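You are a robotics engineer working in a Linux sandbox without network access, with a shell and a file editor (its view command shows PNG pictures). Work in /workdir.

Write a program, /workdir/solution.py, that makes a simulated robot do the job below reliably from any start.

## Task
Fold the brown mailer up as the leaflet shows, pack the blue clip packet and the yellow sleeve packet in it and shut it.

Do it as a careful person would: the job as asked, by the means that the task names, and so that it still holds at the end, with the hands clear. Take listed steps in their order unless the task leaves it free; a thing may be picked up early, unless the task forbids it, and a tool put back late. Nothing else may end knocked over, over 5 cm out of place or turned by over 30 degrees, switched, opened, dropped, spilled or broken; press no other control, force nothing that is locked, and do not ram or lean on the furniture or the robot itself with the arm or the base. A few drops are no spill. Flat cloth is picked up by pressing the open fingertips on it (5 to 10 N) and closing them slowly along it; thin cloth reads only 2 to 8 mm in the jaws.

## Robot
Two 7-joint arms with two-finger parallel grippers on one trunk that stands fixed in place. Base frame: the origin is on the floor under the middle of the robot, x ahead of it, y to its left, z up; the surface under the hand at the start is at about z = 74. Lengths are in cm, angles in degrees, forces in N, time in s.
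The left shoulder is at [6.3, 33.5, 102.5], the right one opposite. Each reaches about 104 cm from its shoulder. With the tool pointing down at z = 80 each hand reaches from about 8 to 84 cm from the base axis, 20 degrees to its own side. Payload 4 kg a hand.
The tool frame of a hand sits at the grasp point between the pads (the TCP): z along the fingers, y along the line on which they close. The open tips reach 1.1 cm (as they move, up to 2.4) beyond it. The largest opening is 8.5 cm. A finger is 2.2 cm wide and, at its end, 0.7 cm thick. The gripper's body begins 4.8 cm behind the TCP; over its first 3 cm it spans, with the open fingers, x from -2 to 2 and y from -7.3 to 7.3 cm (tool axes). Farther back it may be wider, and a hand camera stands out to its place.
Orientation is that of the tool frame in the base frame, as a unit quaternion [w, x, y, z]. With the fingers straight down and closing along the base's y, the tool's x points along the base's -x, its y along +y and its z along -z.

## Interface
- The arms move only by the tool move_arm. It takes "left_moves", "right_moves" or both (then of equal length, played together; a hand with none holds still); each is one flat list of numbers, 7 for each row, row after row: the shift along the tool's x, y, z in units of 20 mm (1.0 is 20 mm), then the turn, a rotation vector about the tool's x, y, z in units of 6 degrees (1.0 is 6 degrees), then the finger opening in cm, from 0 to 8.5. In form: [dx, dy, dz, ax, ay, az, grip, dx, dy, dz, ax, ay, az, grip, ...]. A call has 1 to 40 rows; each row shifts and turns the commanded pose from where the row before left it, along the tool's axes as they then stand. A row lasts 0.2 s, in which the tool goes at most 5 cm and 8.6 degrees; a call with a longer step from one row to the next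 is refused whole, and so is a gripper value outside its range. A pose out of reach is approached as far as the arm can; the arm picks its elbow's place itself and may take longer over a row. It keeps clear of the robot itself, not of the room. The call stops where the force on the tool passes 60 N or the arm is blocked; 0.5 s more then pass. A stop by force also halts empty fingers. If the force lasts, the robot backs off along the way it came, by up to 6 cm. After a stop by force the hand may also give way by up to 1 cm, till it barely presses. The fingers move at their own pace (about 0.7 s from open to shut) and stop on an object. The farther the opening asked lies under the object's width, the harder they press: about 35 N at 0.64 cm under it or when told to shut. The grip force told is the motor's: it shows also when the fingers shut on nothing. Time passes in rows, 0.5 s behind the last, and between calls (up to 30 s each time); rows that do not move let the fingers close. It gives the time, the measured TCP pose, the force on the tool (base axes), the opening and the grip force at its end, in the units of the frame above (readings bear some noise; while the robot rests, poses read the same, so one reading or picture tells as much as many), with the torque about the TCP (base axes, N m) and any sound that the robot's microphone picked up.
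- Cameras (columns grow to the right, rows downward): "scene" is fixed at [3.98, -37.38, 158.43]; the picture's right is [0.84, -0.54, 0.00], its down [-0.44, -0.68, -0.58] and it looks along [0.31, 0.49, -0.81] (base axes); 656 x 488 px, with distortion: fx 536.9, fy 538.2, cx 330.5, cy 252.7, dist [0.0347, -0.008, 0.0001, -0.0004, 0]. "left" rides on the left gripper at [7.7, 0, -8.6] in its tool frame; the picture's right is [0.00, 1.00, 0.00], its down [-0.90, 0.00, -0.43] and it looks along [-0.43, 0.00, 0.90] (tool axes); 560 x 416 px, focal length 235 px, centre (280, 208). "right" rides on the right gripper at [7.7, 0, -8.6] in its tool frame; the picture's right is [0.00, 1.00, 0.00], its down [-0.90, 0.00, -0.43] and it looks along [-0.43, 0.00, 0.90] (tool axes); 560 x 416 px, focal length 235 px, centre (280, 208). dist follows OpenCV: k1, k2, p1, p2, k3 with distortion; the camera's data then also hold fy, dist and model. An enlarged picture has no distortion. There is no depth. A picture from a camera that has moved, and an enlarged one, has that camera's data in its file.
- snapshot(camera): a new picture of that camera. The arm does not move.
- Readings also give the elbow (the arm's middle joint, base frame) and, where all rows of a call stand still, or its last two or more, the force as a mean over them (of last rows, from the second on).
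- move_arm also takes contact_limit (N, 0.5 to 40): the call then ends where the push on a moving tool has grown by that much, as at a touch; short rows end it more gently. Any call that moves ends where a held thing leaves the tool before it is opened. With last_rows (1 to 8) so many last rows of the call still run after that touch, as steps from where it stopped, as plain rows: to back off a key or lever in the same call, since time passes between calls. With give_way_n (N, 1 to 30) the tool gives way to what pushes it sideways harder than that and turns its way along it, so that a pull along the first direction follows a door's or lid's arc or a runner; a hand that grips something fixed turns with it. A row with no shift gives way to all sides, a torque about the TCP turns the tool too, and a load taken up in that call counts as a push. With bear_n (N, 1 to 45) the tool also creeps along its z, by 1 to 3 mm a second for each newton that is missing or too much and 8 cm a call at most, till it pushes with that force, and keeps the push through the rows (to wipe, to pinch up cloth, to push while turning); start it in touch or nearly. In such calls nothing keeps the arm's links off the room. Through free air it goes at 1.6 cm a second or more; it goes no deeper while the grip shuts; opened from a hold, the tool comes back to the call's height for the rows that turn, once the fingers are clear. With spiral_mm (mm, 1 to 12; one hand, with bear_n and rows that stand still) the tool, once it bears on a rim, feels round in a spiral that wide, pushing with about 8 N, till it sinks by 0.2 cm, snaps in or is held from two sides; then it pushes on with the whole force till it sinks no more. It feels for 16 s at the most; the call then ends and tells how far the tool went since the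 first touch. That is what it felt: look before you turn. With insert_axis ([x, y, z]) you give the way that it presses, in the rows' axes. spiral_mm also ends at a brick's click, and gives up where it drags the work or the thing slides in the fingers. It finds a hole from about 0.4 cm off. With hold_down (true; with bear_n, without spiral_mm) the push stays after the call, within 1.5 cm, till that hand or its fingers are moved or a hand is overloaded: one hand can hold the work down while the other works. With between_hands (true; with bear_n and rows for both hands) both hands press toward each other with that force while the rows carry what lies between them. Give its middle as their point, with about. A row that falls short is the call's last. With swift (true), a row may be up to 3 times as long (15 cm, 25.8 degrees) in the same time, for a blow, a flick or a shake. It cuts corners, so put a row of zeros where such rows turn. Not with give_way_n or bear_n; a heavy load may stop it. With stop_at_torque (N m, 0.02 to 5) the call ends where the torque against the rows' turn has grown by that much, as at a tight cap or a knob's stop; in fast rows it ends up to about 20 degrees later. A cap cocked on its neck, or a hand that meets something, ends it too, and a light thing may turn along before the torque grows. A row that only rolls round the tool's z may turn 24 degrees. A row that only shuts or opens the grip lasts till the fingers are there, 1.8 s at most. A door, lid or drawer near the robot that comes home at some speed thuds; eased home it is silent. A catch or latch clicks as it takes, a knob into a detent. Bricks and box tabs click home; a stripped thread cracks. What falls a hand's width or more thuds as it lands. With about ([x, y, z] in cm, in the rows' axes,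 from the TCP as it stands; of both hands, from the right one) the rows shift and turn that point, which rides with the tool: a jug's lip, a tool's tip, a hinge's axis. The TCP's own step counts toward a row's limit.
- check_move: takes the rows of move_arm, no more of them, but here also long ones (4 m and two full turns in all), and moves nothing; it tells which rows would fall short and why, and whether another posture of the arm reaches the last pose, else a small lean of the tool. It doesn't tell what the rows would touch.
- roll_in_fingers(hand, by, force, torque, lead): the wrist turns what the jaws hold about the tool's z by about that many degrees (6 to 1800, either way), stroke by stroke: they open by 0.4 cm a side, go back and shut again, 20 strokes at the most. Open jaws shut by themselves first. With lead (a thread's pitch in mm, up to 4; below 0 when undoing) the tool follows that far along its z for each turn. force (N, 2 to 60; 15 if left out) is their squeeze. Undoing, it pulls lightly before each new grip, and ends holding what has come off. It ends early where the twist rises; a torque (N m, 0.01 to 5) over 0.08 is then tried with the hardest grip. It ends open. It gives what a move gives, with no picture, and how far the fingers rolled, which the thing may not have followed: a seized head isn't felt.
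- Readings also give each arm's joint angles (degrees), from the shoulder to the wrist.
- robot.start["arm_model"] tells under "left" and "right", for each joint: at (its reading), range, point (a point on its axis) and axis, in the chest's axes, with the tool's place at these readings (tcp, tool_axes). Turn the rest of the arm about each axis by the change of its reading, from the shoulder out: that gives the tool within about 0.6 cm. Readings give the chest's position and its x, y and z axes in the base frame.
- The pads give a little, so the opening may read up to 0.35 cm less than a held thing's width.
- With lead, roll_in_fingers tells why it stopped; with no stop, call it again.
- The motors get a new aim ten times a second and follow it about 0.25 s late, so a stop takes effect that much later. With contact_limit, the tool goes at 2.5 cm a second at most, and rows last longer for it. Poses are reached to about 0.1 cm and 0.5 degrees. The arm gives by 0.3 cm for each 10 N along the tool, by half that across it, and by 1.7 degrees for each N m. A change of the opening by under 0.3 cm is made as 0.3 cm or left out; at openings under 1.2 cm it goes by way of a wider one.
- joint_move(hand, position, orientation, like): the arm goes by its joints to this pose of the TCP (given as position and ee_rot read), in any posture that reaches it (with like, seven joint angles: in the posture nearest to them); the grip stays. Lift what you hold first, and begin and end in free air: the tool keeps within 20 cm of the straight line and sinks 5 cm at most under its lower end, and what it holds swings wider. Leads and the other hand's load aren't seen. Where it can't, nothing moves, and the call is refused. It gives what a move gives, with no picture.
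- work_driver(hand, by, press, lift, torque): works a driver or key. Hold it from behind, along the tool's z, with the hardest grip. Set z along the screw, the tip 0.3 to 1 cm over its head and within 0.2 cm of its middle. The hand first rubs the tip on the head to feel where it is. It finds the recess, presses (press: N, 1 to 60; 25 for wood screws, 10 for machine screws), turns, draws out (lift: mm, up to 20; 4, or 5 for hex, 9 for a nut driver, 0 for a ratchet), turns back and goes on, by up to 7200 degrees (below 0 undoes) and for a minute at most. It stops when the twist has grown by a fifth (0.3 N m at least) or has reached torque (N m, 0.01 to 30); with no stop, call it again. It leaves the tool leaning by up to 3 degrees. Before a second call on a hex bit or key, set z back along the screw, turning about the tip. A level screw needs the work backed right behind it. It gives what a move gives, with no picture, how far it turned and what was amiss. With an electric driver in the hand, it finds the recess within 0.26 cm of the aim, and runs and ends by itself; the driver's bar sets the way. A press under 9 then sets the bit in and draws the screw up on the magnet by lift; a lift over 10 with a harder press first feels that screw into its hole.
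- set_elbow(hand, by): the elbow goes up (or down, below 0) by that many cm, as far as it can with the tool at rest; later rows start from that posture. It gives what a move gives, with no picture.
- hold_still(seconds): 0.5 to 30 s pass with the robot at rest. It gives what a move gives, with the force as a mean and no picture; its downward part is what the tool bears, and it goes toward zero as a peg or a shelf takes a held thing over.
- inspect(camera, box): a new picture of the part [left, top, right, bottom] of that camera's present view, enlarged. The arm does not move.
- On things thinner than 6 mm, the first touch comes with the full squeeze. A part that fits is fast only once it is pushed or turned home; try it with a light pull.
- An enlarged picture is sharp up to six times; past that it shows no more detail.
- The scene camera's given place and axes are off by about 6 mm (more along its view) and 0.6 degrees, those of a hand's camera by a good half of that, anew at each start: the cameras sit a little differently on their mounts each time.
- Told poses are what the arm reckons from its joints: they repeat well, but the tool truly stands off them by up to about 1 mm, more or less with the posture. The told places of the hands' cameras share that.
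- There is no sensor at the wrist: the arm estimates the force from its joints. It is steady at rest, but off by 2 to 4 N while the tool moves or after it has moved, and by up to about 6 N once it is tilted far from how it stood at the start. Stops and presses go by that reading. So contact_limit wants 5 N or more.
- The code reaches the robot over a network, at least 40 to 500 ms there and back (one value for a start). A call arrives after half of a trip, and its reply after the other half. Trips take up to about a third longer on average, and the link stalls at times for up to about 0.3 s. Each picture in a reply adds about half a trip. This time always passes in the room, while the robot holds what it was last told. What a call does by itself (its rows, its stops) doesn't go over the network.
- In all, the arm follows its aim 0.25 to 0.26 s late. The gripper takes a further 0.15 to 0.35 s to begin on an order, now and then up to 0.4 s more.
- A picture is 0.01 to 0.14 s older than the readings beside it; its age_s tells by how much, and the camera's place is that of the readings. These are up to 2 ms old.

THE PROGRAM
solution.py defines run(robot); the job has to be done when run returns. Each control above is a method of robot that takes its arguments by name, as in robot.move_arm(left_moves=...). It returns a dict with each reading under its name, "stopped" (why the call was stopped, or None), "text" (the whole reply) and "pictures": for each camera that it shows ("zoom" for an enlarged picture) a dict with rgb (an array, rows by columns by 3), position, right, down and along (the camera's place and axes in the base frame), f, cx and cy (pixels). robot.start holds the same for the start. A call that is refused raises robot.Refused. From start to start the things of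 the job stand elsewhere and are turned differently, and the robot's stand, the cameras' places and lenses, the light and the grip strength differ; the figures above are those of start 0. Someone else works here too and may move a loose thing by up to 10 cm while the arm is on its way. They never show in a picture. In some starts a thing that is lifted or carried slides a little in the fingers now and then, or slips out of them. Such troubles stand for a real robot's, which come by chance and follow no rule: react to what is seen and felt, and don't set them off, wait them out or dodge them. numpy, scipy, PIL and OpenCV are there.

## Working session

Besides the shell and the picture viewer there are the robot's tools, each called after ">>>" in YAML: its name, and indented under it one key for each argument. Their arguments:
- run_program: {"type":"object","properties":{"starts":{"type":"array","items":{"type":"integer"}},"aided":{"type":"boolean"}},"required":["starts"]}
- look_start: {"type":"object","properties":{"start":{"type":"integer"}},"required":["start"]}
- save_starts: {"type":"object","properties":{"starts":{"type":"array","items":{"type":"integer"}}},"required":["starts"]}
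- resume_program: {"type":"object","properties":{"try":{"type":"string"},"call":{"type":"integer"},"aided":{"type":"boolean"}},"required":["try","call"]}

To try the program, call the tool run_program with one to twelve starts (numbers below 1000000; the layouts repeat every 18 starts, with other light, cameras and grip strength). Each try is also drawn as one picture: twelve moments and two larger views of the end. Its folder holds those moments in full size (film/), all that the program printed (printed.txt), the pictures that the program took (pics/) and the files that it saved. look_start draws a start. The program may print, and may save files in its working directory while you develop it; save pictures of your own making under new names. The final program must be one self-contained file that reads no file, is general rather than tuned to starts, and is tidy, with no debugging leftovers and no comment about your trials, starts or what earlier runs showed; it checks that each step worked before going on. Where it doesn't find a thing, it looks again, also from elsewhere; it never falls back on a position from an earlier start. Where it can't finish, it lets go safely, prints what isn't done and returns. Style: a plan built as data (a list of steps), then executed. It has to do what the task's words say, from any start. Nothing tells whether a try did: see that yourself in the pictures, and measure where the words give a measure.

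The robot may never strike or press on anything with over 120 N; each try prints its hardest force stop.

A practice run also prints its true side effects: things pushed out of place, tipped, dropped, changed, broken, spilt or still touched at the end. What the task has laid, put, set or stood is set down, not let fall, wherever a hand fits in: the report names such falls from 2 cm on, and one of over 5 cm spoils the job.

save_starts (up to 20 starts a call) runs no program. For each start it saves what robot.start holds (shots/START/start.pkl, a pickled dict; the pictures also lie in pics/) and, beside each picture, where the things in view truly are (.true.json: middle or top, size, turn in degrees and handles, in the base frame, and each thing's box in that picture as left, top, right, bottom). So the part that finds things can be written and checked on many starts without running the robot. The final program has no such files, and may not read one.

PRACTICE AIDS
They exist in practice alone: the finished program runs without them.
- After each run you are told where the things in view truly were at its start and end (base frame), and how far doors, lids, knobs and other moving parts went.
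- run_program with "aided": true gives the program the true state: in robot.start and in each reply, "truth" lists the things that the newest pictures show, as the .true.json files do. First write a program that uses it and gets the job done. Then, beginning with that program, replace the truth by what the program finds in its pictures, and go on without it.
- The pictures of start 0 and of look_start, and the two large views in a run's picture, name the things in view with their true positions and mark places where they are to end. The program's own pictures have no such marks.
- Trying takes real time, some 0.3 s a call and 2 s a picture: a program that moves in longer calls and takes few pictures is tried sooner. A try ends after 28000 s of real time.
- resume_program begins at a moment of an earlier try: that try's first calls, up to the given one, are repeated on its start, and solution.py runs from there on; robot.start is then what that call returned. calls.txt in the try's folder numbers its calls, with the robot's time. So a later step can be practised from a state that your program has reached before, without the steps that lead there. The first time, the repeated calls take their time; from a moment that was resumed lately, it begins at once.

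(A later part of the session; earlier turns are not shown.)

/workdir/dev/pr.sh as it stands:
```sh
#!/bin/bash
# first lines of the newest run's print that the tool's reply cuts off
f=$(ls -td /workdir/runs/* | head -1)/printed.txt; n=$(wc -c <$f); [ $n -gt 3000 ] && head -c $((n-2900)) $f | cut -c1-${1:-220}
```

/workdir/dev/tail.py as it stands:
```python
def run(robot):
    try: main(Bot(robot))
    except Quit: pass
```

>>> run_program:
  starts: [10]
  aided: true

```text
start 10: the program ran to its end; ended at 229 s after 85 calls; force stops 1, the hardest at 73 N; side effects: mailer is still touched; mailer left inner is still touched; picture: runs/032_start10/film.png
truly, at the start (base frame, cm): brown mailer middle [39.0, 18.6, 74.1], turned -91.0 degrees; blue clip packet middle [45.9, -17.6, 76.2], turned -109.0 degrees; brown mailer inside top [39.4, 18.6, 74.3], turned -91.0 degrees; yellow sleeve packet middle [37.4, -14.7, 76.2], turned -109.0 degrees; brown mailer left lid wing middle [55.2, 28.3, 74.1], turned to 0.0 degrees (shut 90.0, open 0.0); brown mailer left back ear middle [47.1, 29.3, 74.1], turned to 0.0 degrees (shut 90.0, open 0.0); spares work board middle [40.7, -15.8, 74.7], turned -109.0 degrees; brown mailer left wall top middle [39.2, 33.7, 74.1], turned to -0.0 degrees (shut 90.0, open 0.0); brown mailer left inner wall middle [39.3, 36.9, 74.1], turned to -0.0 degrees (shut 90.0, open 0.0); brown mailer left outer wall middle [39.2, 30.4, 74.1], turned to -0.0 degrees (shut 90.0, open 0.0); brown mailer lid middle [55.1, 18.4, 74.1], turned to -0.0 degrees (shut 90.0, open 0.0); brown mailer back wall middle [47.2, 18.5, 74.1], turned to -0.0 degrees (shut 90.0, open 0.0); brown mailer tuck flap middle [62.7,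 18.3, 74.1], turned to -0.0 degrees (shut 90.0, open 0.0); brown mailer left front ear middle [31.2, 29.5, 74.1], turned to -0.0 degrees (shut 90.0, open 0.0); brown mailer right inner wall middle [38.8, 0.4, 74.1], turned to -0.0 degrees (shut 90.0, open 0.0); brown mailer right wall top middle [38.8, 3.6, 74.1], turned to -0.0 degrees (shut 90.0, open 0.0)
truly, at the end (base frame, cm): brown mailer middle [38.6, 18.1, 74.1], turned -93.0 degrees; brown mailer inside top [39.0, 18.0, 74.3], turned -93.0 degrees; yellow sleeve packet middle [37.4, -14.7, 76.2], turned -109.0 degrees; brown mailer left inner wall middle [39.0, 23.7, 80.6], turned to 16.2 degrees (shut 90.0, open 0.0); brown mailer left wall top middle [39.2, 26.9, 80.2], turned to 70.2 degrees (shut 90.0, open 0.0); brown mailer front wall middle [33.6, 18.4, 77.1], turned to 92.6 degrees (shut 90.0, open 0.0); brown mailer right front ear middle [35.4, 10.0, 76.9], turned to 97.2 degrees (shut 90.0, open 0.0); brown mailer back wall middle [44.4, 17.7, 77.1], turned to 78.6 degrees (shut 90.0, open 0.0); brown mailer right back ear middle [41.6, 9.5, 77.3], turned to 92.3 degrees (shut 90.0, open 0.0); brown mailer left outer wall middle [39.2, 27.0, 77.1], turned to 86.7 degrees (shut 90.0, open 0.0); brown mailer left front ear middle [36.3, 26.4, 76.8], turned to 97.3 degrees (shut 90.0, open 0.0); brown mailer left back ear middle [42.6, 26.3, 77.3], turned to 91.1 degrees (shut 90.0, open 0.0); brown mailer right outer wall middle [38.0, 6.3, 74.2], turned to 0.3 degrees (shut 90.0, open 0.0); brown mailer lid middle [48.7, 17.5, 83.2], turned to -37.3 degrees (shut 90.0, open 0.0); brown mailer left lid wing middle [48.9, 27.3, 83.6], turned to 14.8 degrees (shut 90.0, open 0.0); brown mailer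 right wall top middle [37.8, 3.0, 74.2], turned to -0.0 degrees (shut 90.0, open 0.0)
truly, parts that move: brown mailer left lid wing turns from 90 (shut) to 0 (open) degrees: 0 at the start, 0 to 35.7 on the way, 14.8 at the end; brown mailer left back ear turns from 90 (shut) to 0 (open) degrees: 0 at the start, -29 to 154.1 on the way, 91.1 at the end; brown mailer left wall top turns from 90 (shut) to 0 (open) degrees: -0 at the start, -0 to 70.7 on the way, 70.2 at the end; brown mailer left inner wall turns from 90 (shut) to 0 (open) degrees: -0 at the start, -0.3 to 20 on the way, 16.2 at the end; brown mailer left outer wall turns from 90 (shut) to 0 (open) degrees: -0 at the start, -0 to 90.7 on the way, 86.7 at the end; brown mailer lid turns from 90 (shut) to 0 (open) degrees: -0 at the start, -68.1 to 7.3 on the way, -37.3 at the end; brown mailer back wall turns from 90 (shut) to 0 (open) degrees: -0 at the start, -0 to 147.4 on the way, 78.6 at the end; brown mailer tuck flap turns from 90 (shut) to 0 (open) degrees: -0 at the start, -0 to 2.7 on the way, 1.1 at the end
=158 RFE=-42 RLW=-1
[45] ear t=124 |r (-3.29,-5.39,1.99) e(0.02,-0.15,0.08) F(0,-0,1) w0.0 q147 M(0.1,0.0,0.2) y-93 t0 BW=71 FW=83 LBE=-12 LFE=-42 RBE=92 RFE=165 RWT=0
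[47] rest t=133 |l (-0.72,15.13,0.19) e(0.03,-0.01,-0.01) F(-2,-4,29) w8.6 q-32 M(0.0,0.0,0.2) y-93 t0 LBE=-12 LFE=-42 LLW=15 RBE=92 RFE=97 RLW=-1 RWT=0
[54] ear t=150 |l (3.52,5.19,1.90) e(-0.03,-0.02,-0.00) F(1,-1,2) w0.0 q73 M(0.0,0.0,0.2) y-93 t0 BW=69 FW=83 LBE=154 LFE=-42 LLW=15 RBE=92 RFE=97
[58] ear t=166 |l (-3.55,5.10,1.90) e(-0.00,-0.10,-0.00) F(1,-3,2) w0.0 q89 M(0.2,0.0,0.1) y-93 t0 BW=69 FW=79 LBE=90 LFE=166 RBE=92 RFE=97
[60] rest t=175 |r (0.10,-15.40,0.21) e(0.06,0.09,-0.03) F(-4,-4,28) w8.6 q113 M(0.2,0.0,0.1) y-93 t0 LBE=90 LFE=97 LLW=15 RBE=92 RFE=97 RLW=-1
[62] nudge t=179 |l (-5.85,7.16,3.88) e(-0.09,-0.04,-0.07) F(-3,-2,3) w0.0 q82 M(0.4,0.0,0.3) y-94 t1 FW=93 LBE=90 LFE=97 RBE=92 RFE=97 RLW=-1 ROW=1
[65] nudge t=185 |l (6.56,8.00,4.01) e(0.77,0.79,0.08) F(11,12,5) w0.0 q84 M(-0.1,-0.3,0.5) y-92 t2 BW=80 LBE=134 LFE=97 LLW=15 RBE=94 RFE=100 ROW=2
[66] nudged t=188 M(0.3,-0.3,0.1) y-93 t0 LBE=90 LFE=97 LLW=15 RBE=92 RFE=99 RLW=-1
[71] look t=195 M(0.3,-0.3,0.1) y-93 t0 FW=93 LBE=90 LFE=97 LLW=15 lid=-38 RBE=92 RFE=97 RLW=-1
[80] under t=217 |l (-0.05,19.69,1.93) e(-0.01,0.08,-0.04) F(2,-1,0) w5.0 q-69 |r (0.10,-2.43,0.47) e(0.03,0.02,-0.01) F(-3,-10,34) w0.0 q170 M(0.0,0.0,0.1) y-93 t0 BW=78 FW=93 LBE=90 LFE=97 LIW=8 LOW=14 LWT=9 lid=-38 RBE=92 RFE=97
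[81] 55 t=219 |l (-0.11,14.98,8.85) e(-0.12,0.05,0.02) F(1,-1,1) w5.0 q-68 M(0.0,0.0,0.1) y-93 t0 BW=78 FW=93 LBE=90 LFE=97 LIW=6 LLW=15 LOW=56 LWT=7 lid=-38 RBE=92 RFE=97
[82] 90 t=223 |l (-0.03,7.95,10.18) e(-0.04,0.02,-0.07) F(0,-1,1) w0.0 q-14 M(0.0,0.0,0.1) y-93 t0 BW=78 FW=93 LBE=91 LFE=97 LIW=8 LLW=15 LOW=91 LWT=9 lid=-38 RBE=92 RFE=97
[83] T90 t=226 |l (-0.04,2.63,8.35) e(0.05,0.55,0.48) F(-1,14,16) w4.9 q-41 M(0.0,0.0,0.1) y-93 t0 BW=78 FW=93 LBE=93 LFE=98 LIW=20 LLW=15 LOW=91 LWT=57 lid=-38 RBE=92 RFE=97
[84] T110 g4.8 t=227 |l (0.17,2.82,7.42) e(0.22,0.81,0.98) F(-3,22,30) w4.9 q-46 M(0.0,0.0,0.1) y-93 t0 BW=78 FW=93 LBE=92 LFE=97 LIW=20 LLW=15 LOW=89 LWT=71 lid=-38 RBE=92 RFE=97
  STOP 85 stopped in row 4 (left hand): the force on the tool passed its limit at 73 N (the readings
[85] stop t=229 |l (0.15,2.70,6.33) e(0.00,0.00,0.00) F(-3,-6,5) w4.4 q-49 |r (0.24,-2.53,0.65) e(0.16,-0.33,0.10) F(-1,-4,2) w0.0 q167 M(-0.1,-0.4,0.1) y-93 t0 BW=79 FW=93 LBE=92 LFE=97 LIW=18 LLW=15 LOW=89 LWT=71 lid=-37 RBE=92 RFE=97
```

```bash
cd /workdir; dev/pr.sh
```

```text
[12] over t=34 |l (3.42,-0.22,0.36) e(0.51,-0.18,-0.06) F(-1,-1,35) w8.7 q-40 |r (-0.85,0.17,1.61) e(0.00,0.00,0.00) F(-7,-6,17) w6.1 q77 M(0.6,0.0,0.1) y-91 t0 FW=160 LFE=-76 RFE=-76
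[13] rest t=36 M(0.6,0.0,0.1) y-91 t0 FW=95 LFE=-42 RFE=-42
[18] held t=46 |r (-0.37,0.08,0.50) e(0.00,0.00,0.00) F(1,-5,34) w8.6 q84 M(0.0,0.0,0.1) y-91 t0 FW=94 LFE=-42 RFE=-42
[25] 60 t=62 |l (11.23,6.38,8.81) e(0.15,-0.12,0.02) F(3,-3,-0) w0.0 q147 M(0.0,0.0,0.1) y-93 t0 BW=59 FW=94 LFE=-42 LLW=15 lid=7 RFE=-42
[26] 80 t=65 |l (7.84,5.42,9.77) e(0.13,-0.08,0.00) F(3,-2,-0) w0.0 q102 M(0.0,0.0,0.1) y-93 t0 BW=78 FW=94 LFE=-42 LLW=15 lid=6 RFE=-42
[27] 95 t=67 |l (5.76,4.47,9.58) e(0.12,-0.04,0.02) F(3,-4,0) w0.0 q37 M(0.0,0.0,0.1) y-93 t0 BW=91 FW=94 LFE=-42 LLW=15 lid=6 RFE=-42
[28] 105 t=70 |l (4.57,3.43,7.51) e(0.16,-0.07,0.04) F(3,-3,0) w0.0 q-5 M(0.0,0.0,0.1) y-93 t0 BW=102 FW=94 LFE=-42 LLW=15 lid=4 RFE=-42
[30] over t=80 |l (2.21,1.31,2.30) e(0.00,0.00,0.00) F(16,5,28) w0.0 q-6 |r (-0.55,0.17,0.50) e(-0.11,0.01,-0.01) F(-3,-8,39) w8.7 q81 M(0.0,0.0,0.1) y-93 t0 BW=147 FW=94 LBE=-29 LFE=-42 LLW=15 lid=-68 RBE=-29 RFE=-42 TF
[31] rest t=86 |l (11.51,17.56,17.52) e(-1.19,-0.45,-0.93) F(-0,-3,1) w0.0 q6 M(-0.0,0.1,0.1
```

```bash
cd /workdir; ls; cat mk.sh; wc -l dev/*.py
```

```text
__pycache__
dev
mk.sh
pics
runs
shots
solution.py
start0
tmp
Physics: crease rest (from above) 32->10 66->31 83->41 104->53 128->67, with 15 s dwell 76 (~0.55*max+6), friction band +-6 deg; ears bind on outer walls beyond 135 (143:12N,155:16N). All mu ~0.38. Front wall moment ~0.25 Nm. Table mu~0.3.
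 pry() in dev/prim.py (finger A lifts to 12 deg by friction, hands over to finger B) lifts the flat front wall reliably. After hold_down: lift, then re-sync cmd (offset 1.6 cm).
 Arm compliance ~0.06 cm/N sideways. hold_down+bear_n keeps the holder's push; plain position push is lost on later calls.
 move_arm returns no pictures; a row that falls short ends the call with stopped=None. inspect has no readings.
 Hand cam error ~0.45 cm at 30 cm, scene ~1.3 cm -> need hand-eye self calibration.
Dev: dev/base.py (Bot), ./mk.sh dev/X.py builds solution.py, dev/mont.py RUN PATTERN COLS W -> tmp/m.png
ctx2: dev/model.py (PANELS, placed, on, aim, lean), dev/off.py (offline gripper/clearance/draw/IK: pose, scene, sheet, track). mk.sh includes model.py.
#!/bin/bash
cd /workdir; cat dev/base.py dev/model.py dev/prim.py "$@" dev/tail.py > solution.py; python3 -m py_compile solution.py
  116 dev/base.py
   14 dev/e1.py
   15 dev/e2.py
   18 dev/e3.py
   31 dev/e4.py
   21 dev/e5.py
   22 dev/e6.py
   22 dev/e7.py
   97 dev/f1.py
    4 dev/m.py
   38 dev/model.py
   22 dev/mont.py
   82 dev/off.py
   40 dev/prim.py
   20 dev/rect.py
    3 dev/tail.py
  565 total
```

```bash
cd /workdir; cat dev/base.py dev/model.py dev/prim.py
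```

```text
import numpy as np, cv2, json, pickle, re
from scipy.spatial.transform import Rotation as Rot, Slerp
np.set_printoptions(precision=2, suppress=True, linewidth=160)
HANDS=('left','right')
def unit(v):
    v=np.asarray(v,float); return v/np.linalg.norm(v)
def rot(axis,deg):
    return Rot.from_rotvec(unit(axis)*np.radians(deg)).as_matrix()
X,Y,Z=np.eye(3)
DOWN=np.diag([-1.,1,-1])
def reach(w):
    "how far the tips stand beyond the TCP at opening w"
    return np.sqrt(5.75**2-(w/2-0.57)**2)-3.32
def qmat(q): return Rot.from_quat([q[1],q[2],q[3],q[0]]).as_matrix()
def matq(R):
    q=Rot.from_matrix(R).as_quat(); return [q[3],q[0],q[1],q[2]]
def fmt(v,n=2): return '('+','.join(f'{x:.{n}f}' for x in v)+')'
class Quit(Exception): pass
class P:
    def __init__(s,p,R,g): s.p=np.array(p,float); s.R=np.array(R,float); s.g=float(g)
    def tip(s): return s.p+s.R[:,2]*reach(s.g)
    def moved(s,d): return P(s.p+np.asarray(d,float),s.R,s.g)
    def __repr__(s): return f'P(tip={s.tip()},z={s.R[:,2]},x={s.R[:,0]},g={s.g:.2f})'
def tipat(t,R,g): return P(np.asarray(t,float)-np.asarray(R)[:,2]*reach(g),R,g)
def between(a,b,t):
    w=Rot.from_matrix(a.R.T@b.R).as_rotvec()
    R=a.R@Rot.from_rotvec(w*t).as_matrix(); g=a.g+(b.g-a.g)*t
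    return tipat(a.tip()+(b.tip()-a.tip())*t,R,g)
def nrows(a,b,step,turn):
    ang=np.degrees(Rot.from_matrix(a.R.T@b.R).magnitude())
    return max(1,int(np.ceil(max(np.linalg.norm(b.p-a.p)/step,np.linalg.norm(b.tip()-a.tip())/step,ang/turn,abs(a.g-b.g)/2.2)-1e-6)))
def encode(a,seq):
    out=[]
    for b in seq:
        out+=list(a.R.T@(b.p-a.p)/2)+list(np.degrees(Rot.from_matrix(a.R.T@b.R).as_rotvec())/6)+[min(8.5,max(0,b.g))]
        a=b
    return [float(x) for x in out]
class Bot:
    def __init__(s,robot):
        s.r=robot; s.last=dict(robot.start); s.n=0; s.T={}; s.cmd={}; s.pics={}
        s.note(robot.start)
        for h in HANDS: s.cmd[h]=s.meas(h)
    def meas(s,h):
        return P(s.last[h+'_position'],qmat(s.last[h+'_ee_rot']),min(8.5,max(0,s.last[h+'_grip_width'])))
    def sync(s,h):
        g=s.cmd[h].g; s.cmd[h]=s.meas(h); s.cmd[h].g=g
    def note(s,r):
        s.last.update(r); s.pics.update(r.get('pictures') or {})
        t=r.get('truth')
        s.seen=[]
        if t:
            for x in (t['things'] if isinstance(t,dict) else t): s.T[x['name']]=x; s.seen.append(x['name'])
        return r
    def call(s,name,**k):
        s.n+=1
        return s.note(getattr(s.r,name)(**k))
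    def go(s,left=None,right=None,step=3.5,turn=7.5,wait=0,**k):
        W={h:(w if isinstance(w,list) else [w]) for h,w in (('left',left),('right',right)) if w is not None}
        m=max(len(w) for w in W.values())
        for h in W: W[h]=W[h]+[W[h][-1]]*(m-len(W[h]))
        seq={h:[] for h in W}; cur={h:s.cmd[h] for h in W}
        for i in range(m):
            n=max(nrows(cur[h],W[h][i],step,turn) for h in W)
            for h in W:
                seq[h]+=[between(cur[h],W[h][i],(j+1)/n) for j in range(n)]; cur[h]=W[h][i]
        for h in W: seq[h]+=[cur[h]]*wait
        while seq[h]:
            r=s.call('move_arm',**{h+'_moves':encode(s.cmd[h],seq[h][:40]) for h in W},**k)
            why=r['stopped']
            odd=[l for l in r['text'].split('\n') if not l.startswith(('time','left_','right_','chest','left joints','right joints','stops so far'))]
            if odd and not why: print('  NOTE',s.n,' / '.join(odd)[:330])
            if why and 'left the tool' in why:
                i=int(re.search(r'row (\d+)',why).group(1))-1
                for h in W: s.sync(h)
                n=max(nrows(s.cmd[h],seq[h][i],step,turn) for h in W)
                for h in W: seq[h]=[between(s.cmd[h],seq[h][i],(j+1)/n) for j in range(n)]+seq[h][i+1:]
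                continue
            for h in W: s.cmd[h]=seq[h][:40][-1]; seq[h]=seq[h][40:]
            if not why and 'bear_n' not in k and max(np.linalg.norm(s.meas(h).p-s.cmd[h].p) for h in W)>2.5:
                s.show('SHORT'); print({h:s.last[h+'_joint angles'] for h in W}); raise Quit
            if why or 'bear_n' in k:
                for h in W: s.sync(h)
            if why:
                print('  STOP',s.n,why[:90])
                if 'contact_limit' not in k: s.show('stop'); raise Quit
                break
        return r
    def angles(s):
        ab=lambda n:''.join(w[0] for w in n.split()[2:]).upper() if len(n.split())>3 else n.split()[2]
        return ' '.join(f"{ab(n)}={s.T[n]['now']:.0f}" for n in sorted(s.seen) if abs(s.T[n].get('now',0))>=0.5)
    def show(s,tag='',hands=HANDS):
        o=f"[{s.n}] {tag} t={s.last['time']:.0f}"
        for h in hands:
            m=s.meas(h); o+=f" |{h[0]} {fmt(s.loc(m.tip()))} e{fmt(s.M.T@(m.p-s.cmd[h].p))} F{fmt(s.M.T@np.array(s.last[h+'_force']),0)} w{s.last[h+'_grip_width']:.1f} q{s.last[h+'_joint angles'][6]:.0f}"
        if s.seen:
            m=s.T.get('brown mailer') if 'brown mailer' in s.seen else None
            o+=' '+(f"M{fmt(s.loc(m['centre']),1)} y{m['yaw']:.0f} t{m['tilt']} " if m else '')+s.angles()
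        print(o)
    O=np.array([0,0,74.]); M=np.eye(3)
    def frame(s,c,yaw): s.O=np.array([c[0],c[1],74.]); s.M=rot(Z,yaw)
    def true_frame(s):
        m=s.T['brown mailer']; s.frame(m['centre'],m['yaw']+90)
    def loc(s,p): return s.M.T@(np.asarray(p,float)-s.O)
    def at(s,t,R=DOWN,g=0): return tipat(s.O+s.M@np.asarray(t,float),s.M@R,g)
    def zoom(s,p,size,cam='scene'):
        "enlarged picture around a point of the mailer's frame"
        c=s.pics[cam]; d=s.O+s.M@np.asarray(p,float)-c['position']; z=d@c['along']
        x=c['cx']+c['f']*(d@c['right'])/z; y=c['cy']+c['f']*(d@c['down'])/z; h=c['f']*size/z/2
        H,Wd=c['rgb'].shape[:2]
        return s.call('inspect',camera=cam,box=[int(max(0,x-h)),int(max(0,y-h*.75)),int(min(Wd,x+h)),int(min(H,y+h*.75))])
    def put(s,q,t,R,g):
        "pose that has the point q (tool axes, z from the tips' end) at t (mailer's frame)"
        return s.at(np.asarray(t,float)-R@np.asarray(q,float),R,g)
    def hold(s,h,n): return s.go(**{h:s.cmd[h]},wait=2,bear_n=n,hold_down=True,insert_axis=list(s.cmd[h].R.T@-Z))
def cs(a): return np.cos(np.radians(a))
def sn(a): return np.sin(np.radians(a))
# --- card model (mailer frame: u toward the lid, v left, z up; hinges at mid thickness)
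HALF=0.14
def _panels():
    def sym(half): return half+[(u,-v) for u,v in half[::-1]]
    notch=[(-11.05+1.05*cs(a),1.05*sn(a)) for a in (90,60,30,5)]
    corner=[(23.95+2.3*sn(a),4.9+2.3*cs(a)) for a in (0,22,45,68,90)]
    out={'base':(None,None,None,sym([(-5.16,8.83),(5.16,8.83)])),
         'front':('base',(-5.16,0),Y,sym([(-5.16,8.5),(-11.05,8.5)]+notch)),
         'back':('base',(5.16,0),-Y,sym([(5.16,8.5),(11.06,8.5)])),
         'lid':('back',(11.06,0),-Y,sym([(11.06,7.7),(21.02,7.7)])),
         'flap':('lid',(21.02,0),-Y,sym([(21.02,7.2)]+corner))}
    ear=[(5.46,8.48),(5.46,12.85),(5.85,13.22),(9.2,13.22),(10.65,10.75),(10.85,8.48)]
    wing=[(11.4,7.7),(11.55,8.6),(12,9.6),(12.85,10.6),(14,11.6),(15.5,12.62),(18.65,12.62),(20.35,7.7)]
    for s,n in ((1,'L'),(-1,'R')):
        def part(parent,v,pts): return parent,(0,s*v),s*X,[(a,s*b) for a,b in pts]
        def both(half): return half+[(-u,v) for u,v in half[::-1]]
        out['fear'+n]=part('front',8.48,[(-u,v) for u,v in ear])
        out['bear'+n]=part('back',8.48,ear)
        out['wing'+n]=part('lid',7.7,wing)
        out['outer'+n]=part('base',8.83,both([(5.28,8.83),(5.28,14.74)]))
        out['top'+n]=part('outer'+n,14.74,both([(4.87,14.74),(4.87,15.41)]))
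        out['inner'+n]=part('top'+n,15.41,both([(4.85,15.41),(4.58,21.12),(.95,21.12),(.8,21.42)]))
    return out
PANELS=_panels()
def placed(angles):
    "each panel's rotation and shift from the flat blank"
    out={}
    for n,(parent,at,axis,_) in PANELS.items():
        if parent is None: out[n]=(np.eye(3),np.zeros(3)); continue
        R,t=out[parent]; h=np.array([*at,HALF]); F=rot(axis,angles.get(n,0))
        out[n]=(R@F,R@(h-F@h)+t)
    return out
def on(panel,angles,u,v,z=HALF):
    R,t=placed(angles)[panel]; return R@np.array([u,v,z])+t
def aim(back,cam):
    "tool orientation from the direction tip-to-wrist and the side that the camera is on"
    z=-unit(back); x=unit(np.asarray(cam,float)-z*(z@cam)); return np.column_stack([x,np.cross(z,x),z])
def lean(az,tilt): return np.array([sn(tilt)*cs(az),sn(tilt)*sn(az),cs(tilt)])
CORN=np.array([(x,y,0) for x in(-1.1,1.1) for y in(-.7,.7)])
def touch(b,p,n,R,gap=0):
    "shut fingertips over the point p of a face whose normal is n"
    n=unit(n); return b.at(np.asarray(p,float)+n*(gap+(-(CORN@R.T)@n).max()),R,0)
def face(b,panel,ang,u,v,R,gap=0):
    "shut fingertips on the outer face of a panel"
    F,t=placed(ang)[panel]; return touch(b,F@np.array([u,v,0])+t,-F[:,2],R,gap)
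def refresh(b):
    if 'brown mailer' not in b.seen or b.T['brown mailer']['tilt']>1: print('  no frame'); return
    m=b.T['brown mailer']; y=(m['yaw']+90+90)%180-90
    for n in ('inner wall','wall top','outer wall'):
        l,r=('brown mailer %s %s'%(s,n) for s in HANDS)
        if l in b.seen and r in b.seen:
            d=np.array(b.T[l]['centre'])-b.T[r]['centre']; y=np.degrees(np.arctan2(-d[0],d[1])); break
    b.frame(m['centre'],y); b.yaw=y
def holdat(b,h,u,v,R,N=30,up=8):
    b.go(**{h:[touch(b,[u,v,.28],Z,R,up),touch(b,[u,v,.28],Z,R,.3)]}); b.hold(h,N)
def lift(b,h,d=8): b.go(**{h:b.cmd[h].moved([0,0,d])})
def ang(b,n): return b.T['brown mailer '+n]['now']
def pry(b,h,hinge,out,L,side,over=1.2,g=6,rise=1.5,dbg=False,cam=1,tail=True):
    "lift the free edge of a flat panel (hinge point, outward direction) with one finger and hand it to the other"
    out=np.array(out,float); al=np.cross(Z,out)*side; R0=aim(Z,out*cam); hinge=np.array(hinge,float)
    s=np.sign(R0[:,1]@al); A=[-1.1*cam,s*g/2,0]; B=[-1.1*cam,-s*(g/2+.35),0]
    def R(yaw,roll,back=0): return rot(np.cross(Z,out),back)@rot(Z,yaw*side)@rot(out,roll*side)@R0
    def edge(z,o): return hinge+out*(np.sqrt(L*L-max(z,0)**2)-o)+Z*z
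    def a(z,o,roll,yaw=8): return b.put(A,edge(z,o)+al*g/2,R(yaw,roll),g)
    roll=np.degrees(np.arcsin((rise-.35)/(g+.7)))
    b.go(**{h:[a(0,-.9,0).moved([0,0,3]),a(0,-.9,0).moved([0,0,.6]),a(-.15,-.7,0)]},step=2)
    b.go(**{h:[a(-.15,over,0),a(rise*.4,over,roll*.4),a(rise,over,roll)]},step=.6)
    if dbg: b.show('A up',[h])
    def bb(z,o,back): return b.put(B,edge(z,o)-al*(g/2+.35)-Z*(rise-.4),R(-8,roll,back),g)
    b.go(**{h:bb(rise,over,0)},turn=4)
    if dbg: b.show('B in',[h])
    if not tail: return
    b.go(**{h:[bb(rise+.8,over+.2,10),bb(rise+1.6,over+.4,25)]},step=.7,turn=5)
    if dbg: b.show('B up',[h])
def unhold(b,h,d=7):
    b.go(**{h:b.cmd[h].moved([0,0,d+1.5])},wait=1); b.sync(h)
def where(b,n):
    t=b.T['brown mailer '+n]; return fmt(b.loc(t['centre']),1) if 'brown mailer '+n in b.seen else '?'
```

```bash
cd /workdir; cat dev/f1.py dev/m.py dev/tail.py; cat dev/off.py
```

```text
def blend(R0,R1,k): return R0@Rot.from_rotvec(Rot.from_matrix(R0.T@R1).as_rotvec()*np.clip(k,0,1)).as_matrix()
def holdopen(b,h,u,v,R,N=40,g=8.5,up=9,via=0):
    p=touch(b,[u,v,.28],Z,R,.3); p=tipat(p.tip(),p.R,g); d=b.M@X*via
    b.go(**{h:[p.moved(d+[0,0,up]),p.moved(d+[0,0,.3]),p]}); b.hold(h,N)
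def unhold(b,h,d=7,via=0):
    r=b.go(**{h:b.cmd[h].moved([0,0,2.2])},wait=1); b.sync(h); b.go(**{h:[b.cmd[h].moved(b.M@X*via),b.cmd[h].moved(b.M@X*via+[0,0,d])]})
def gp(p,g): return tipat(p.tip(),p.R,g)
def press(b,h,n,N,rows): return b.go(**{h:b.cmd[h]},wait=rows,bear_n=N,insert_axis=list(b.cmd[h].R.T@b.M@unit(n)))
def pry2(b,h,edge,out,side,cam,g,rise,over,end,yaw=8,dbg=False,pause=1,tilt=45):
    "edge: middle of the free edge; side: +1 if finger A is on the left seen from the panel; cam +1 camera outward"
    out=np.array(out,float); al=np.cross(Z,out)*side; R0=aim(Z,out*cam); edge=np.array(edge,float); w=g/2+.7
    s=np.sign(R0[:,1]@al); A=[-1.1*cam,s*w,0]; B=[-1.1*cam,-s*w,0]
    roll=np.degrees(np.arcsin((rise-.15)/(2*w)))
    def R(y,r,back=0): return rot(np.cross(Z,out),back)@rot(Z,y*side)@rot(out,r*side)@R0
    def a(o,z,r): return b.put(A,edge-out*o+Z*z+al*w,R(yaw,r),g)
    def c(o,z,r,back,y=-yaw): return b.put(B,edge-out*o+Z*z-al*w*cs(roll),R(y,r,back),g)
    def seg(tag,ps,**k):
        b.go(**{h:ps},**k)
        if dbg: b.show(tag,[h])
    b.go(**{h:[a(-.9,6,0),a(-.9,1.5,0)]},wait=1); b.sync(h)
    b.go(**{h:[a(-.9,.4,0),a(-.7,-.35,0)]},step=1)
    seg('A up',[a(over,-.35,0)]*(1+pause)+[a(over,rise*.4,roll*.4),a(over+.1,rise,roll)],step=.6,turn=5)
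    seg('B in',[c(over+.1,.15,roll,0)],turn=5)
    seg('lean',[c(over+.3,.85,roll*.5,15),c(over*.6+.9,1.45,0,30)],step=.6,turn=4)
    seg('under',[c(*end,0,tilt,0)],step=.8,turn=5)
def front(b):
    holdopen(b,'left',2.9,0,aim(lean(0,14),X),35)
    pry2(b,'right',[-11.05,0,0],-X,-1,1,6,1.1,1.6,(2.6,2.6))
    def O(a): return gp(face(b,'front',{'front':a},-9.7,0,aim(lean(180,np.interp(a,[90,150],[42,20])),-X)),6)
    b.go(right=[O(a) for a in (60,75,90,105,120,135,145,155)],step=1.5)
    press(b,'right',[sn(160),0,cs(160)],18,39); b.show('over')
    b.go(right=[O(a) for a in (140,120,100,80)]+[O(80).moved([0,0,10])]); b.show('rest',[])
    unhold(b,'left',10); refresh(b)
def back(b):
    b.go(left=b.at([15,14,14],aim(Z,-Y),0))
    holdopen(b,'right',-2.4,0,aim(lean(180,15),-X),via=2); refresh(b); b.show('held',['right'])
    pry2(b,'left',[17.07,12.62,0],Y,1,-1,0,.65,1.3,(3.0,1.9),yaw=12); refresh(b)
    def Rw(th):
        t=min(th,60); e,psi=(np.interp(t,[0,15,45,60],k) for k in ([28,24,3,-8],[0,10,35,38]))
        R=rot(-Y,t)@aim([cs(e)*sn(psi),cs(e)*cs(psi),sn(e)],Z); Rm=aim([.45,.65,.62],Z)
        return R if th<=60 else blend(R,Rm,(th-60)/20) if th<=80 else blend(Rm,aim([.42,.35,.83],X),(th-80)/25)
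    def O(th,lid,w,u,v):
        return face(b,'wingL' if v>7.7 else 'lid' if u>11.06 else 'back',{'back':th,'lid':lid,'wingL':w},u,v,Rw(th))
    b.go(left=[b.put([1.1,0,0],[17.07,9.4,2.3],Rw(0),0)]+[O(*k) for k in ((15,4,25,17,9.5),(30,6,22,16.5,9.3),(45,6,18,16,8.8),(60,6,0,15.5,6.5))],step=1.3); b.show('60',['left'])
    for k in ((80,5,0,15,5.5),(95,0,0,14.5,4.5),(105,-3,0,12.5,3.5)):
        b.go(left=O(*k),step=2); b.show(str(k[0]),['left'])
    b.go(left=[O(t,0,0,9.4,v) for t,v in ((110,3),(120,2),(135,1),(150,1))],step=1.5)
    press(b,'left',[-sn(160),0,cs(160)],32,39); b.show('over')
    b.go(left=[O(t,0,0,9.4,1) for t in (140,120)]+[O(110,0,0,9.4,1).moved(b.M@d) for d in ([4,0,5],[8,5,13],[8,17,14])],step=1.5); b.show('rest',['left'])
    unhold(b,'right',12,via=2); b.show('free',[]); refresh(b)
def Rear(s,az): return aim(lean(az,58),Z) if s>0 else aim(lean(-az,45),-X)
def ear(b,h,s,e,top=170,dwell=5):
    "s: +1 left, e: -1 front, +1 back"
    def E(a,r=3.5,z=1.9,gap=0):
        d=np.array([-e*sn(a),s*cs(a),0]); n=np.array([e*cs(a),s*sn(a),0])
        return touch(b,np.array([e*5.16,s*8.48,z])+d*r+n*.14,n,Rear(s,90+e*np.interp(a,[0,90,165],[-5,0,15])),gap)
    p=b.at([e*9.8,s*10.4,1.9],Rear(s,90-e*5),0)
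    b.go(**{h:[p.moved(b.M@[0,s*6,6]),p.moved(b.M@[0,s*5,1.5]),p]})
    b.go(**{h:[E(a) for a in list(range(0,top,15))+[top]]},step=1.2,wait=2); b.show('ear',[h])
    b.call('hold_still',seconds=dwell)
    b.go(**{h:[E(a) for a in (150,130,110,90,75)]+[E(75).moved(b.M@[0,s*6,5])]},step=1.5)
def nudge(b,h,s,e):
    R=Rear(s,90); p=lambda a,gap: face(b,'back' if e>0 else 'front',{'back':a,'front':a},e*8.9,s*7.2,R,gap)
    b.go(**{h:[p(70,.6).moved(b.M@[0,s*8,2]),p(70,.6)]}); b.go(**{h:p(95,0)},step=.5,wait=1); b.show('nudge',[h])
    b.go(**{h:[p(75,.3),p(75,.3).moved(b.M@[0,s*8,2])]})
def ears(b,s):
    h,o=HANDS[::s]
    b.go(**{h:b.at([0,s*20,12],Rear(s,90),0)})
    holdopen(b,o,0,-s*15.5,aim(Z,X if o=='left' else -X),30); refresh(b)
    ear(b,h,s,1); ear(b,h,s,-1); b.show('rest',[o])
    if s>0: nudge(b,h,s,-1); nudge(b,h,s,1); b.show('nudged',[])
    unhold(b,o,10)
def finger(b,p,n,R,g,s):
    "open jaws with the tip of the finger on side s of the tool's y on a face"
    C=np.array([(x,s*(g/2+y),0) for x in(-1.1,1.1) for y in(0,.7)]); c=C.mean(0); n=unit(n)
    return b.put(c,np.asarray(p,float)+n*(-((C-c)@R.T)@n).max(),R,g)
def side(b,s,dbg=True):
    h,o=HANDS[::s]; n='LR'[s<0]
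    b.go(**{h:b.at([0,s*22,12],aim(Z,s*Y),5)})
    holdopen(b,o,0,-s*2.5,aim(lean(-s*90,12),-s*Y),35,g=0); refresh(b)
    pry2(b,h,[0,s*21.12,0],s*Y,s,1,5,1.1,1.4,(2.4,2.6),tilt=35); b.show('under')
    def pt(th,T,v):
        F,t=placed({'outer'+n:th,'top'+n:T/2,'inner'+n:T/2})['inner'+n]; return F@[0,s*v,0]+t,-F[:,2]
    R0=aim(lean(s*90,45),s*Y)
    def Rl(l): return rot(Y,-6*(s>0))@aim(lean(s*90,l),s*X)
    b.go(**{h:[gp(touch(b,*pt(th,15,19.3),R0),5) for th in (25,40,55)]},step=2); b.show('55',[h])
    b.go(**{h:[touch(b,*pt(th,15,19),R0) for th in (70,85)]+[touch(b,*pt(90,20,19),Rl(45))]},step=2); b.show('90',[h])
    def I(T,l,g): return finger(b,*pt(90,T,19),Rl(l),g,-s)
    b.go(**{h:[I(40,38,2.5),I(65,28,4.9),I(90,20,4.9)]},step=1.5); b.show('T90',[h])
    for T,l in ((110,16),(130,11),(150,6),(165,2),(180,0)):
        p=I(T,l,4); v=s*b.loc(p.tip()-p.R[:,1]*s*2)[1]; g=(9.0-v)/cs(l)
        r=b.go(**{h:I(T,l,g)},step=.5,wait=1); b.show(f'T{T} g{g:.1f}',[h])
    b.go(**{h:gp(b.cmd[h],.4)},wait=2); b.show('squeezed',[h])
    b.go(**{h:[gp(b.cmd[h],3)]*4+[gp(b.cmd[h],3).moved([0,0,9])]}); b.show('done',[h])
    unhold(b,o,10)
def peek(b,h='left'):
    b.go(left=b.at([-3,12,24],aim(Z,X),8.5),right=b.at([-2,-18,16],DOWN,8.5)); b.call('snapshot',camera=h); b.show('look',[]); refresh(b)
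def main(b):
    b.true_frame()
    b.go(left=b.at([2,0,22],aim(Z,X),8.5),right=b.at([-14,-12,16],DOWN,6)); b.call('snapshot',camera='left'); refresh(b)
    front(b); back(b); peek(b); ears(b,-1); ears(b,1); peek(b); side(b,1); peek(b)
def run(robot):
    try: main(Bot(robot))
    except Quit: pass
# offline helpers: gripper shape, clearances, drawing, IK
import os,sys
_d='/workdir/dev'
exec(open(_d+'/base.py').read()); exec(open(_d+'/model.py').read())
from scipy.spatial import ConvexHull
from scipy.optimize import least_squares, minimize
def prism(yz,x): return np.array([(a,y,z) for y,z in yz for a in (-x,x)])
def cyl(r,z0,z1): return np.array([(r*cs(a),r*sn(a),z) for a in range(0,360,30) for z in (z0,z1)])
def gparts(g):
    e=reach(g); h=g/2; o={}; k=6+1.3*g/8.5
    for s,n in((1,'+'),(-1,'-')):
        m=np.array([1,s,1])
        o['pad'+n]=prism([(h,e),(h+.7,e),(h+.7,e-3.75),(h,e-3.75)],1.1)*m
        o['fol'+n]=prism([(h+.1,e-3.75),(h+1.0,e-3.2),(h+3,e-4.7),(h+3,e-5.7),(h+.1,e-5.2)],1.35)*m
        o['spr'+n]=prism([(h+.15,e-4.1),(h+1.3,e-4.1),(1.9,-8.3),(.7,-8.3)],1.95)*m
        o['knu'+n]=prism([(h+2,e-5),(h+3,e-5),(k,-6.5-g/4),(k,-8.5-g/4),(3,-9.5)],1.35)*m
    o['palm']=np.vstack([prism([(3,-6.6),(-3,-6.6)],1.9),cyl(3.9,-8.5,-14)]); o['wrist']=cyl(4.6,-14,-34)
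    o['cam']=np.array([(x,y,z) for x in(6.2,9.4) for y in(-1.7,1.7) for z in(-8,-12)]); o['vis']=np.array([(x,y,z) for x in(3,8) for y in(-4.5,4.5) for z in(-14,-18)])
    return o
def hand(p): return {n:v@p.R.T+p.p for n,v in gparts(p.g).items()}
def card(angles,R0=np.eye(3),t0=np.zeros(3)):
    o={}
    for n,(R,t) in placed(angles).items():
        o[n]=(np.array([(u,v,z) for u,v in PANELS[n][3] for z in(0,.28)])@R.T+t)@R0.T+t0
    return o
_D=np.random.RandomState(0).randn(600,3); _D/=np.linalg.norm(_D,axis=1)[:,None]
def sep(A,B):
    "signed distance of two convex point sets"
    s=(A@_D.T).min(0)-(B@_D.T).max(0)
    if s.max()>4: return s.max()
    H=ConvexHull((A[:,None]-B[None]).reshape(-1,3)); d=H.equations[:,3].max()
    return max(d,s.max())
def clear(A,B,lim=1.0):
    o=[(sep(a,b),n,m) for n,a in A.items() for m,b in B.items()]
    return ' '.join(f'{n}/{m}:{d:.1f}' for d,n,m in sorted(o)[:5] if d<lim)
def low(A): return min((a[:,2].min(),n) for n,a in A.items())
def draw(groups,az,el,c=(0,0,6),s=9,W=420,H=340,txt=''):
    d=np.array([cs(el)*cs(az),cs(el)*sn(az),sn(el)]); r=np.array([-sn(az),cs(az),0]); up=np.cross(d,r)
    im=np.full((H,W,3),225,np.uint8); zb=np.full((H,W),-1e9); yy,xx=np.mgrid[:H,:W]
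    for G,col in groups:
        for A in G.values():
            Hh=ConvexHull(A); Q=np.c_[W/2+s*(A-c)@r,H/2-s*(A-c)@up]
            for f,eq in zip(Hh.simplices,Hh.equations):
                n=eq[:3]
                if n@d<1e-3: continue
                m=np.zeros((H,W),np.uint8); cv2.fillConvexPoly(m,np.int32(Q[f]*16),1,8,4); m=m>0
                z=-(eq[3]+n@c+(xx[m]-W/2)/s*(n@r)-(yy[m]-H/2)/s*(n@up))/(n@d); z=np.minimum(z,((A[f]-c)@d).max())
                k=z>zb[m]; m[m]=k; zb[m]=z[k]; im[m]=np.array(col)*(.6+.4*n@unit([-.4,.3,.85]))
    cv2.putText(im,txt,(4,14),0,.45,(0,0,200)); return im
CARD,LC,RC=(90,150,200),(220,140,90),(110,200,110)
_S=pickle.load(open(_d+'/../shots/10/start.pkl','rb'))
def fk(h,q):
    m=_S['arm_model'][h]; R=np.eye(3); t=np.zeros(3); pts=[]
    for i in range(7):
        p=np.array(m['point'][i]); F=rot(m['axis'][i],q[i]-m['at'][i]); pts.append(R@p+t); t=t+R@(p-F@p); R=R@F
    c=np.array(_S['chest position'])
    return R@m['tcp']+t+c,R@np.array(m['tool_axes']).T,np.array(pts)+c
STD={'left':[-25,25,-55,85,20,80,150],'right':[-10,30,-46,80,22,78,142]}
def ik(h,p,q0):
    lim=np.array(_S['arm_model'][h]['range'])+[3,-3]; q0=np.clip(q0,lim[:,0]+.1,lim[:,1]-.1)
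    def f(q):
        a,R,_=fk(h,q); return np.r_[a-p.p,np.degrees(Rot.from_matrix(R@p.R.T).as_rotvec())/3,(q-q0)*.002]
    r=least_squares(f,q0,bounds=lim.T,max_nfev=40); return r.x,np.linalg.norm(r.fun[:6])
def pose(t,back,cam,g=0,q=(0,0,0)):
    R=aim(np.array(back,float),np.array(cam,float)); return tipat(np.array(t,float)-R@np.array(q,float),R,g)
def scene(tag,ang,L=None,R=None,tilt=0,views=((90,5),(200,35)),c=(0,0,7),s=9):
    R0=rot(Y,-tilt); h=np.array([-5.16,0,0]); C=card(ang,R0,h-R0@h); G=[(C,CARD)]; print(tag)
    for p,col,n in((L,LC,'L'),(R,RC,'R')):
        if p is not None:
            A=hand(p); G.append((A,col)); print('  ',n,clear(A,C),'| low %.1f %s'%low(A))
    if L is not None and R is not None: print('   LR',clear(hand(L),hand(R),4))
    return [draw(G,az,el,c=np.array(c),s=s,txt=tag) for az,el in views]
def sheet(ims,cols=4):
    while len(ims)%cols: ims.append(ims[0]*0)
    cv2.imwrite('/workdir/tmp/m.png',np.vstack([np.hstack(ims[i:i+cols]) for i in range(0,len(ims),cols)]))
def track(h,poses,O=(36,22),yaw=12,q=None):
    q=np.array(STD[h],float) if q is None else np.array(q,float); a,R,_=fk(h,q); cur=P(a,R,0); M=rot(Z,yaw)
    for p in poses:
        p=P(np.array([*O,74])+M@p.p,M@p.R,p.g); worst=0
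        for k in np.linspace(0,1,9)[1:]:
            q,e=ik(h,between(cur,p,k),q); worst=max(worst,e)
        cur=p; j=fk(h,q)[2]; print('  ',h,q.round(0),'err %.1f/%.1f'%(e,worst),'elbow',j[3].round(0),'wrist',j[5].round(0))
```

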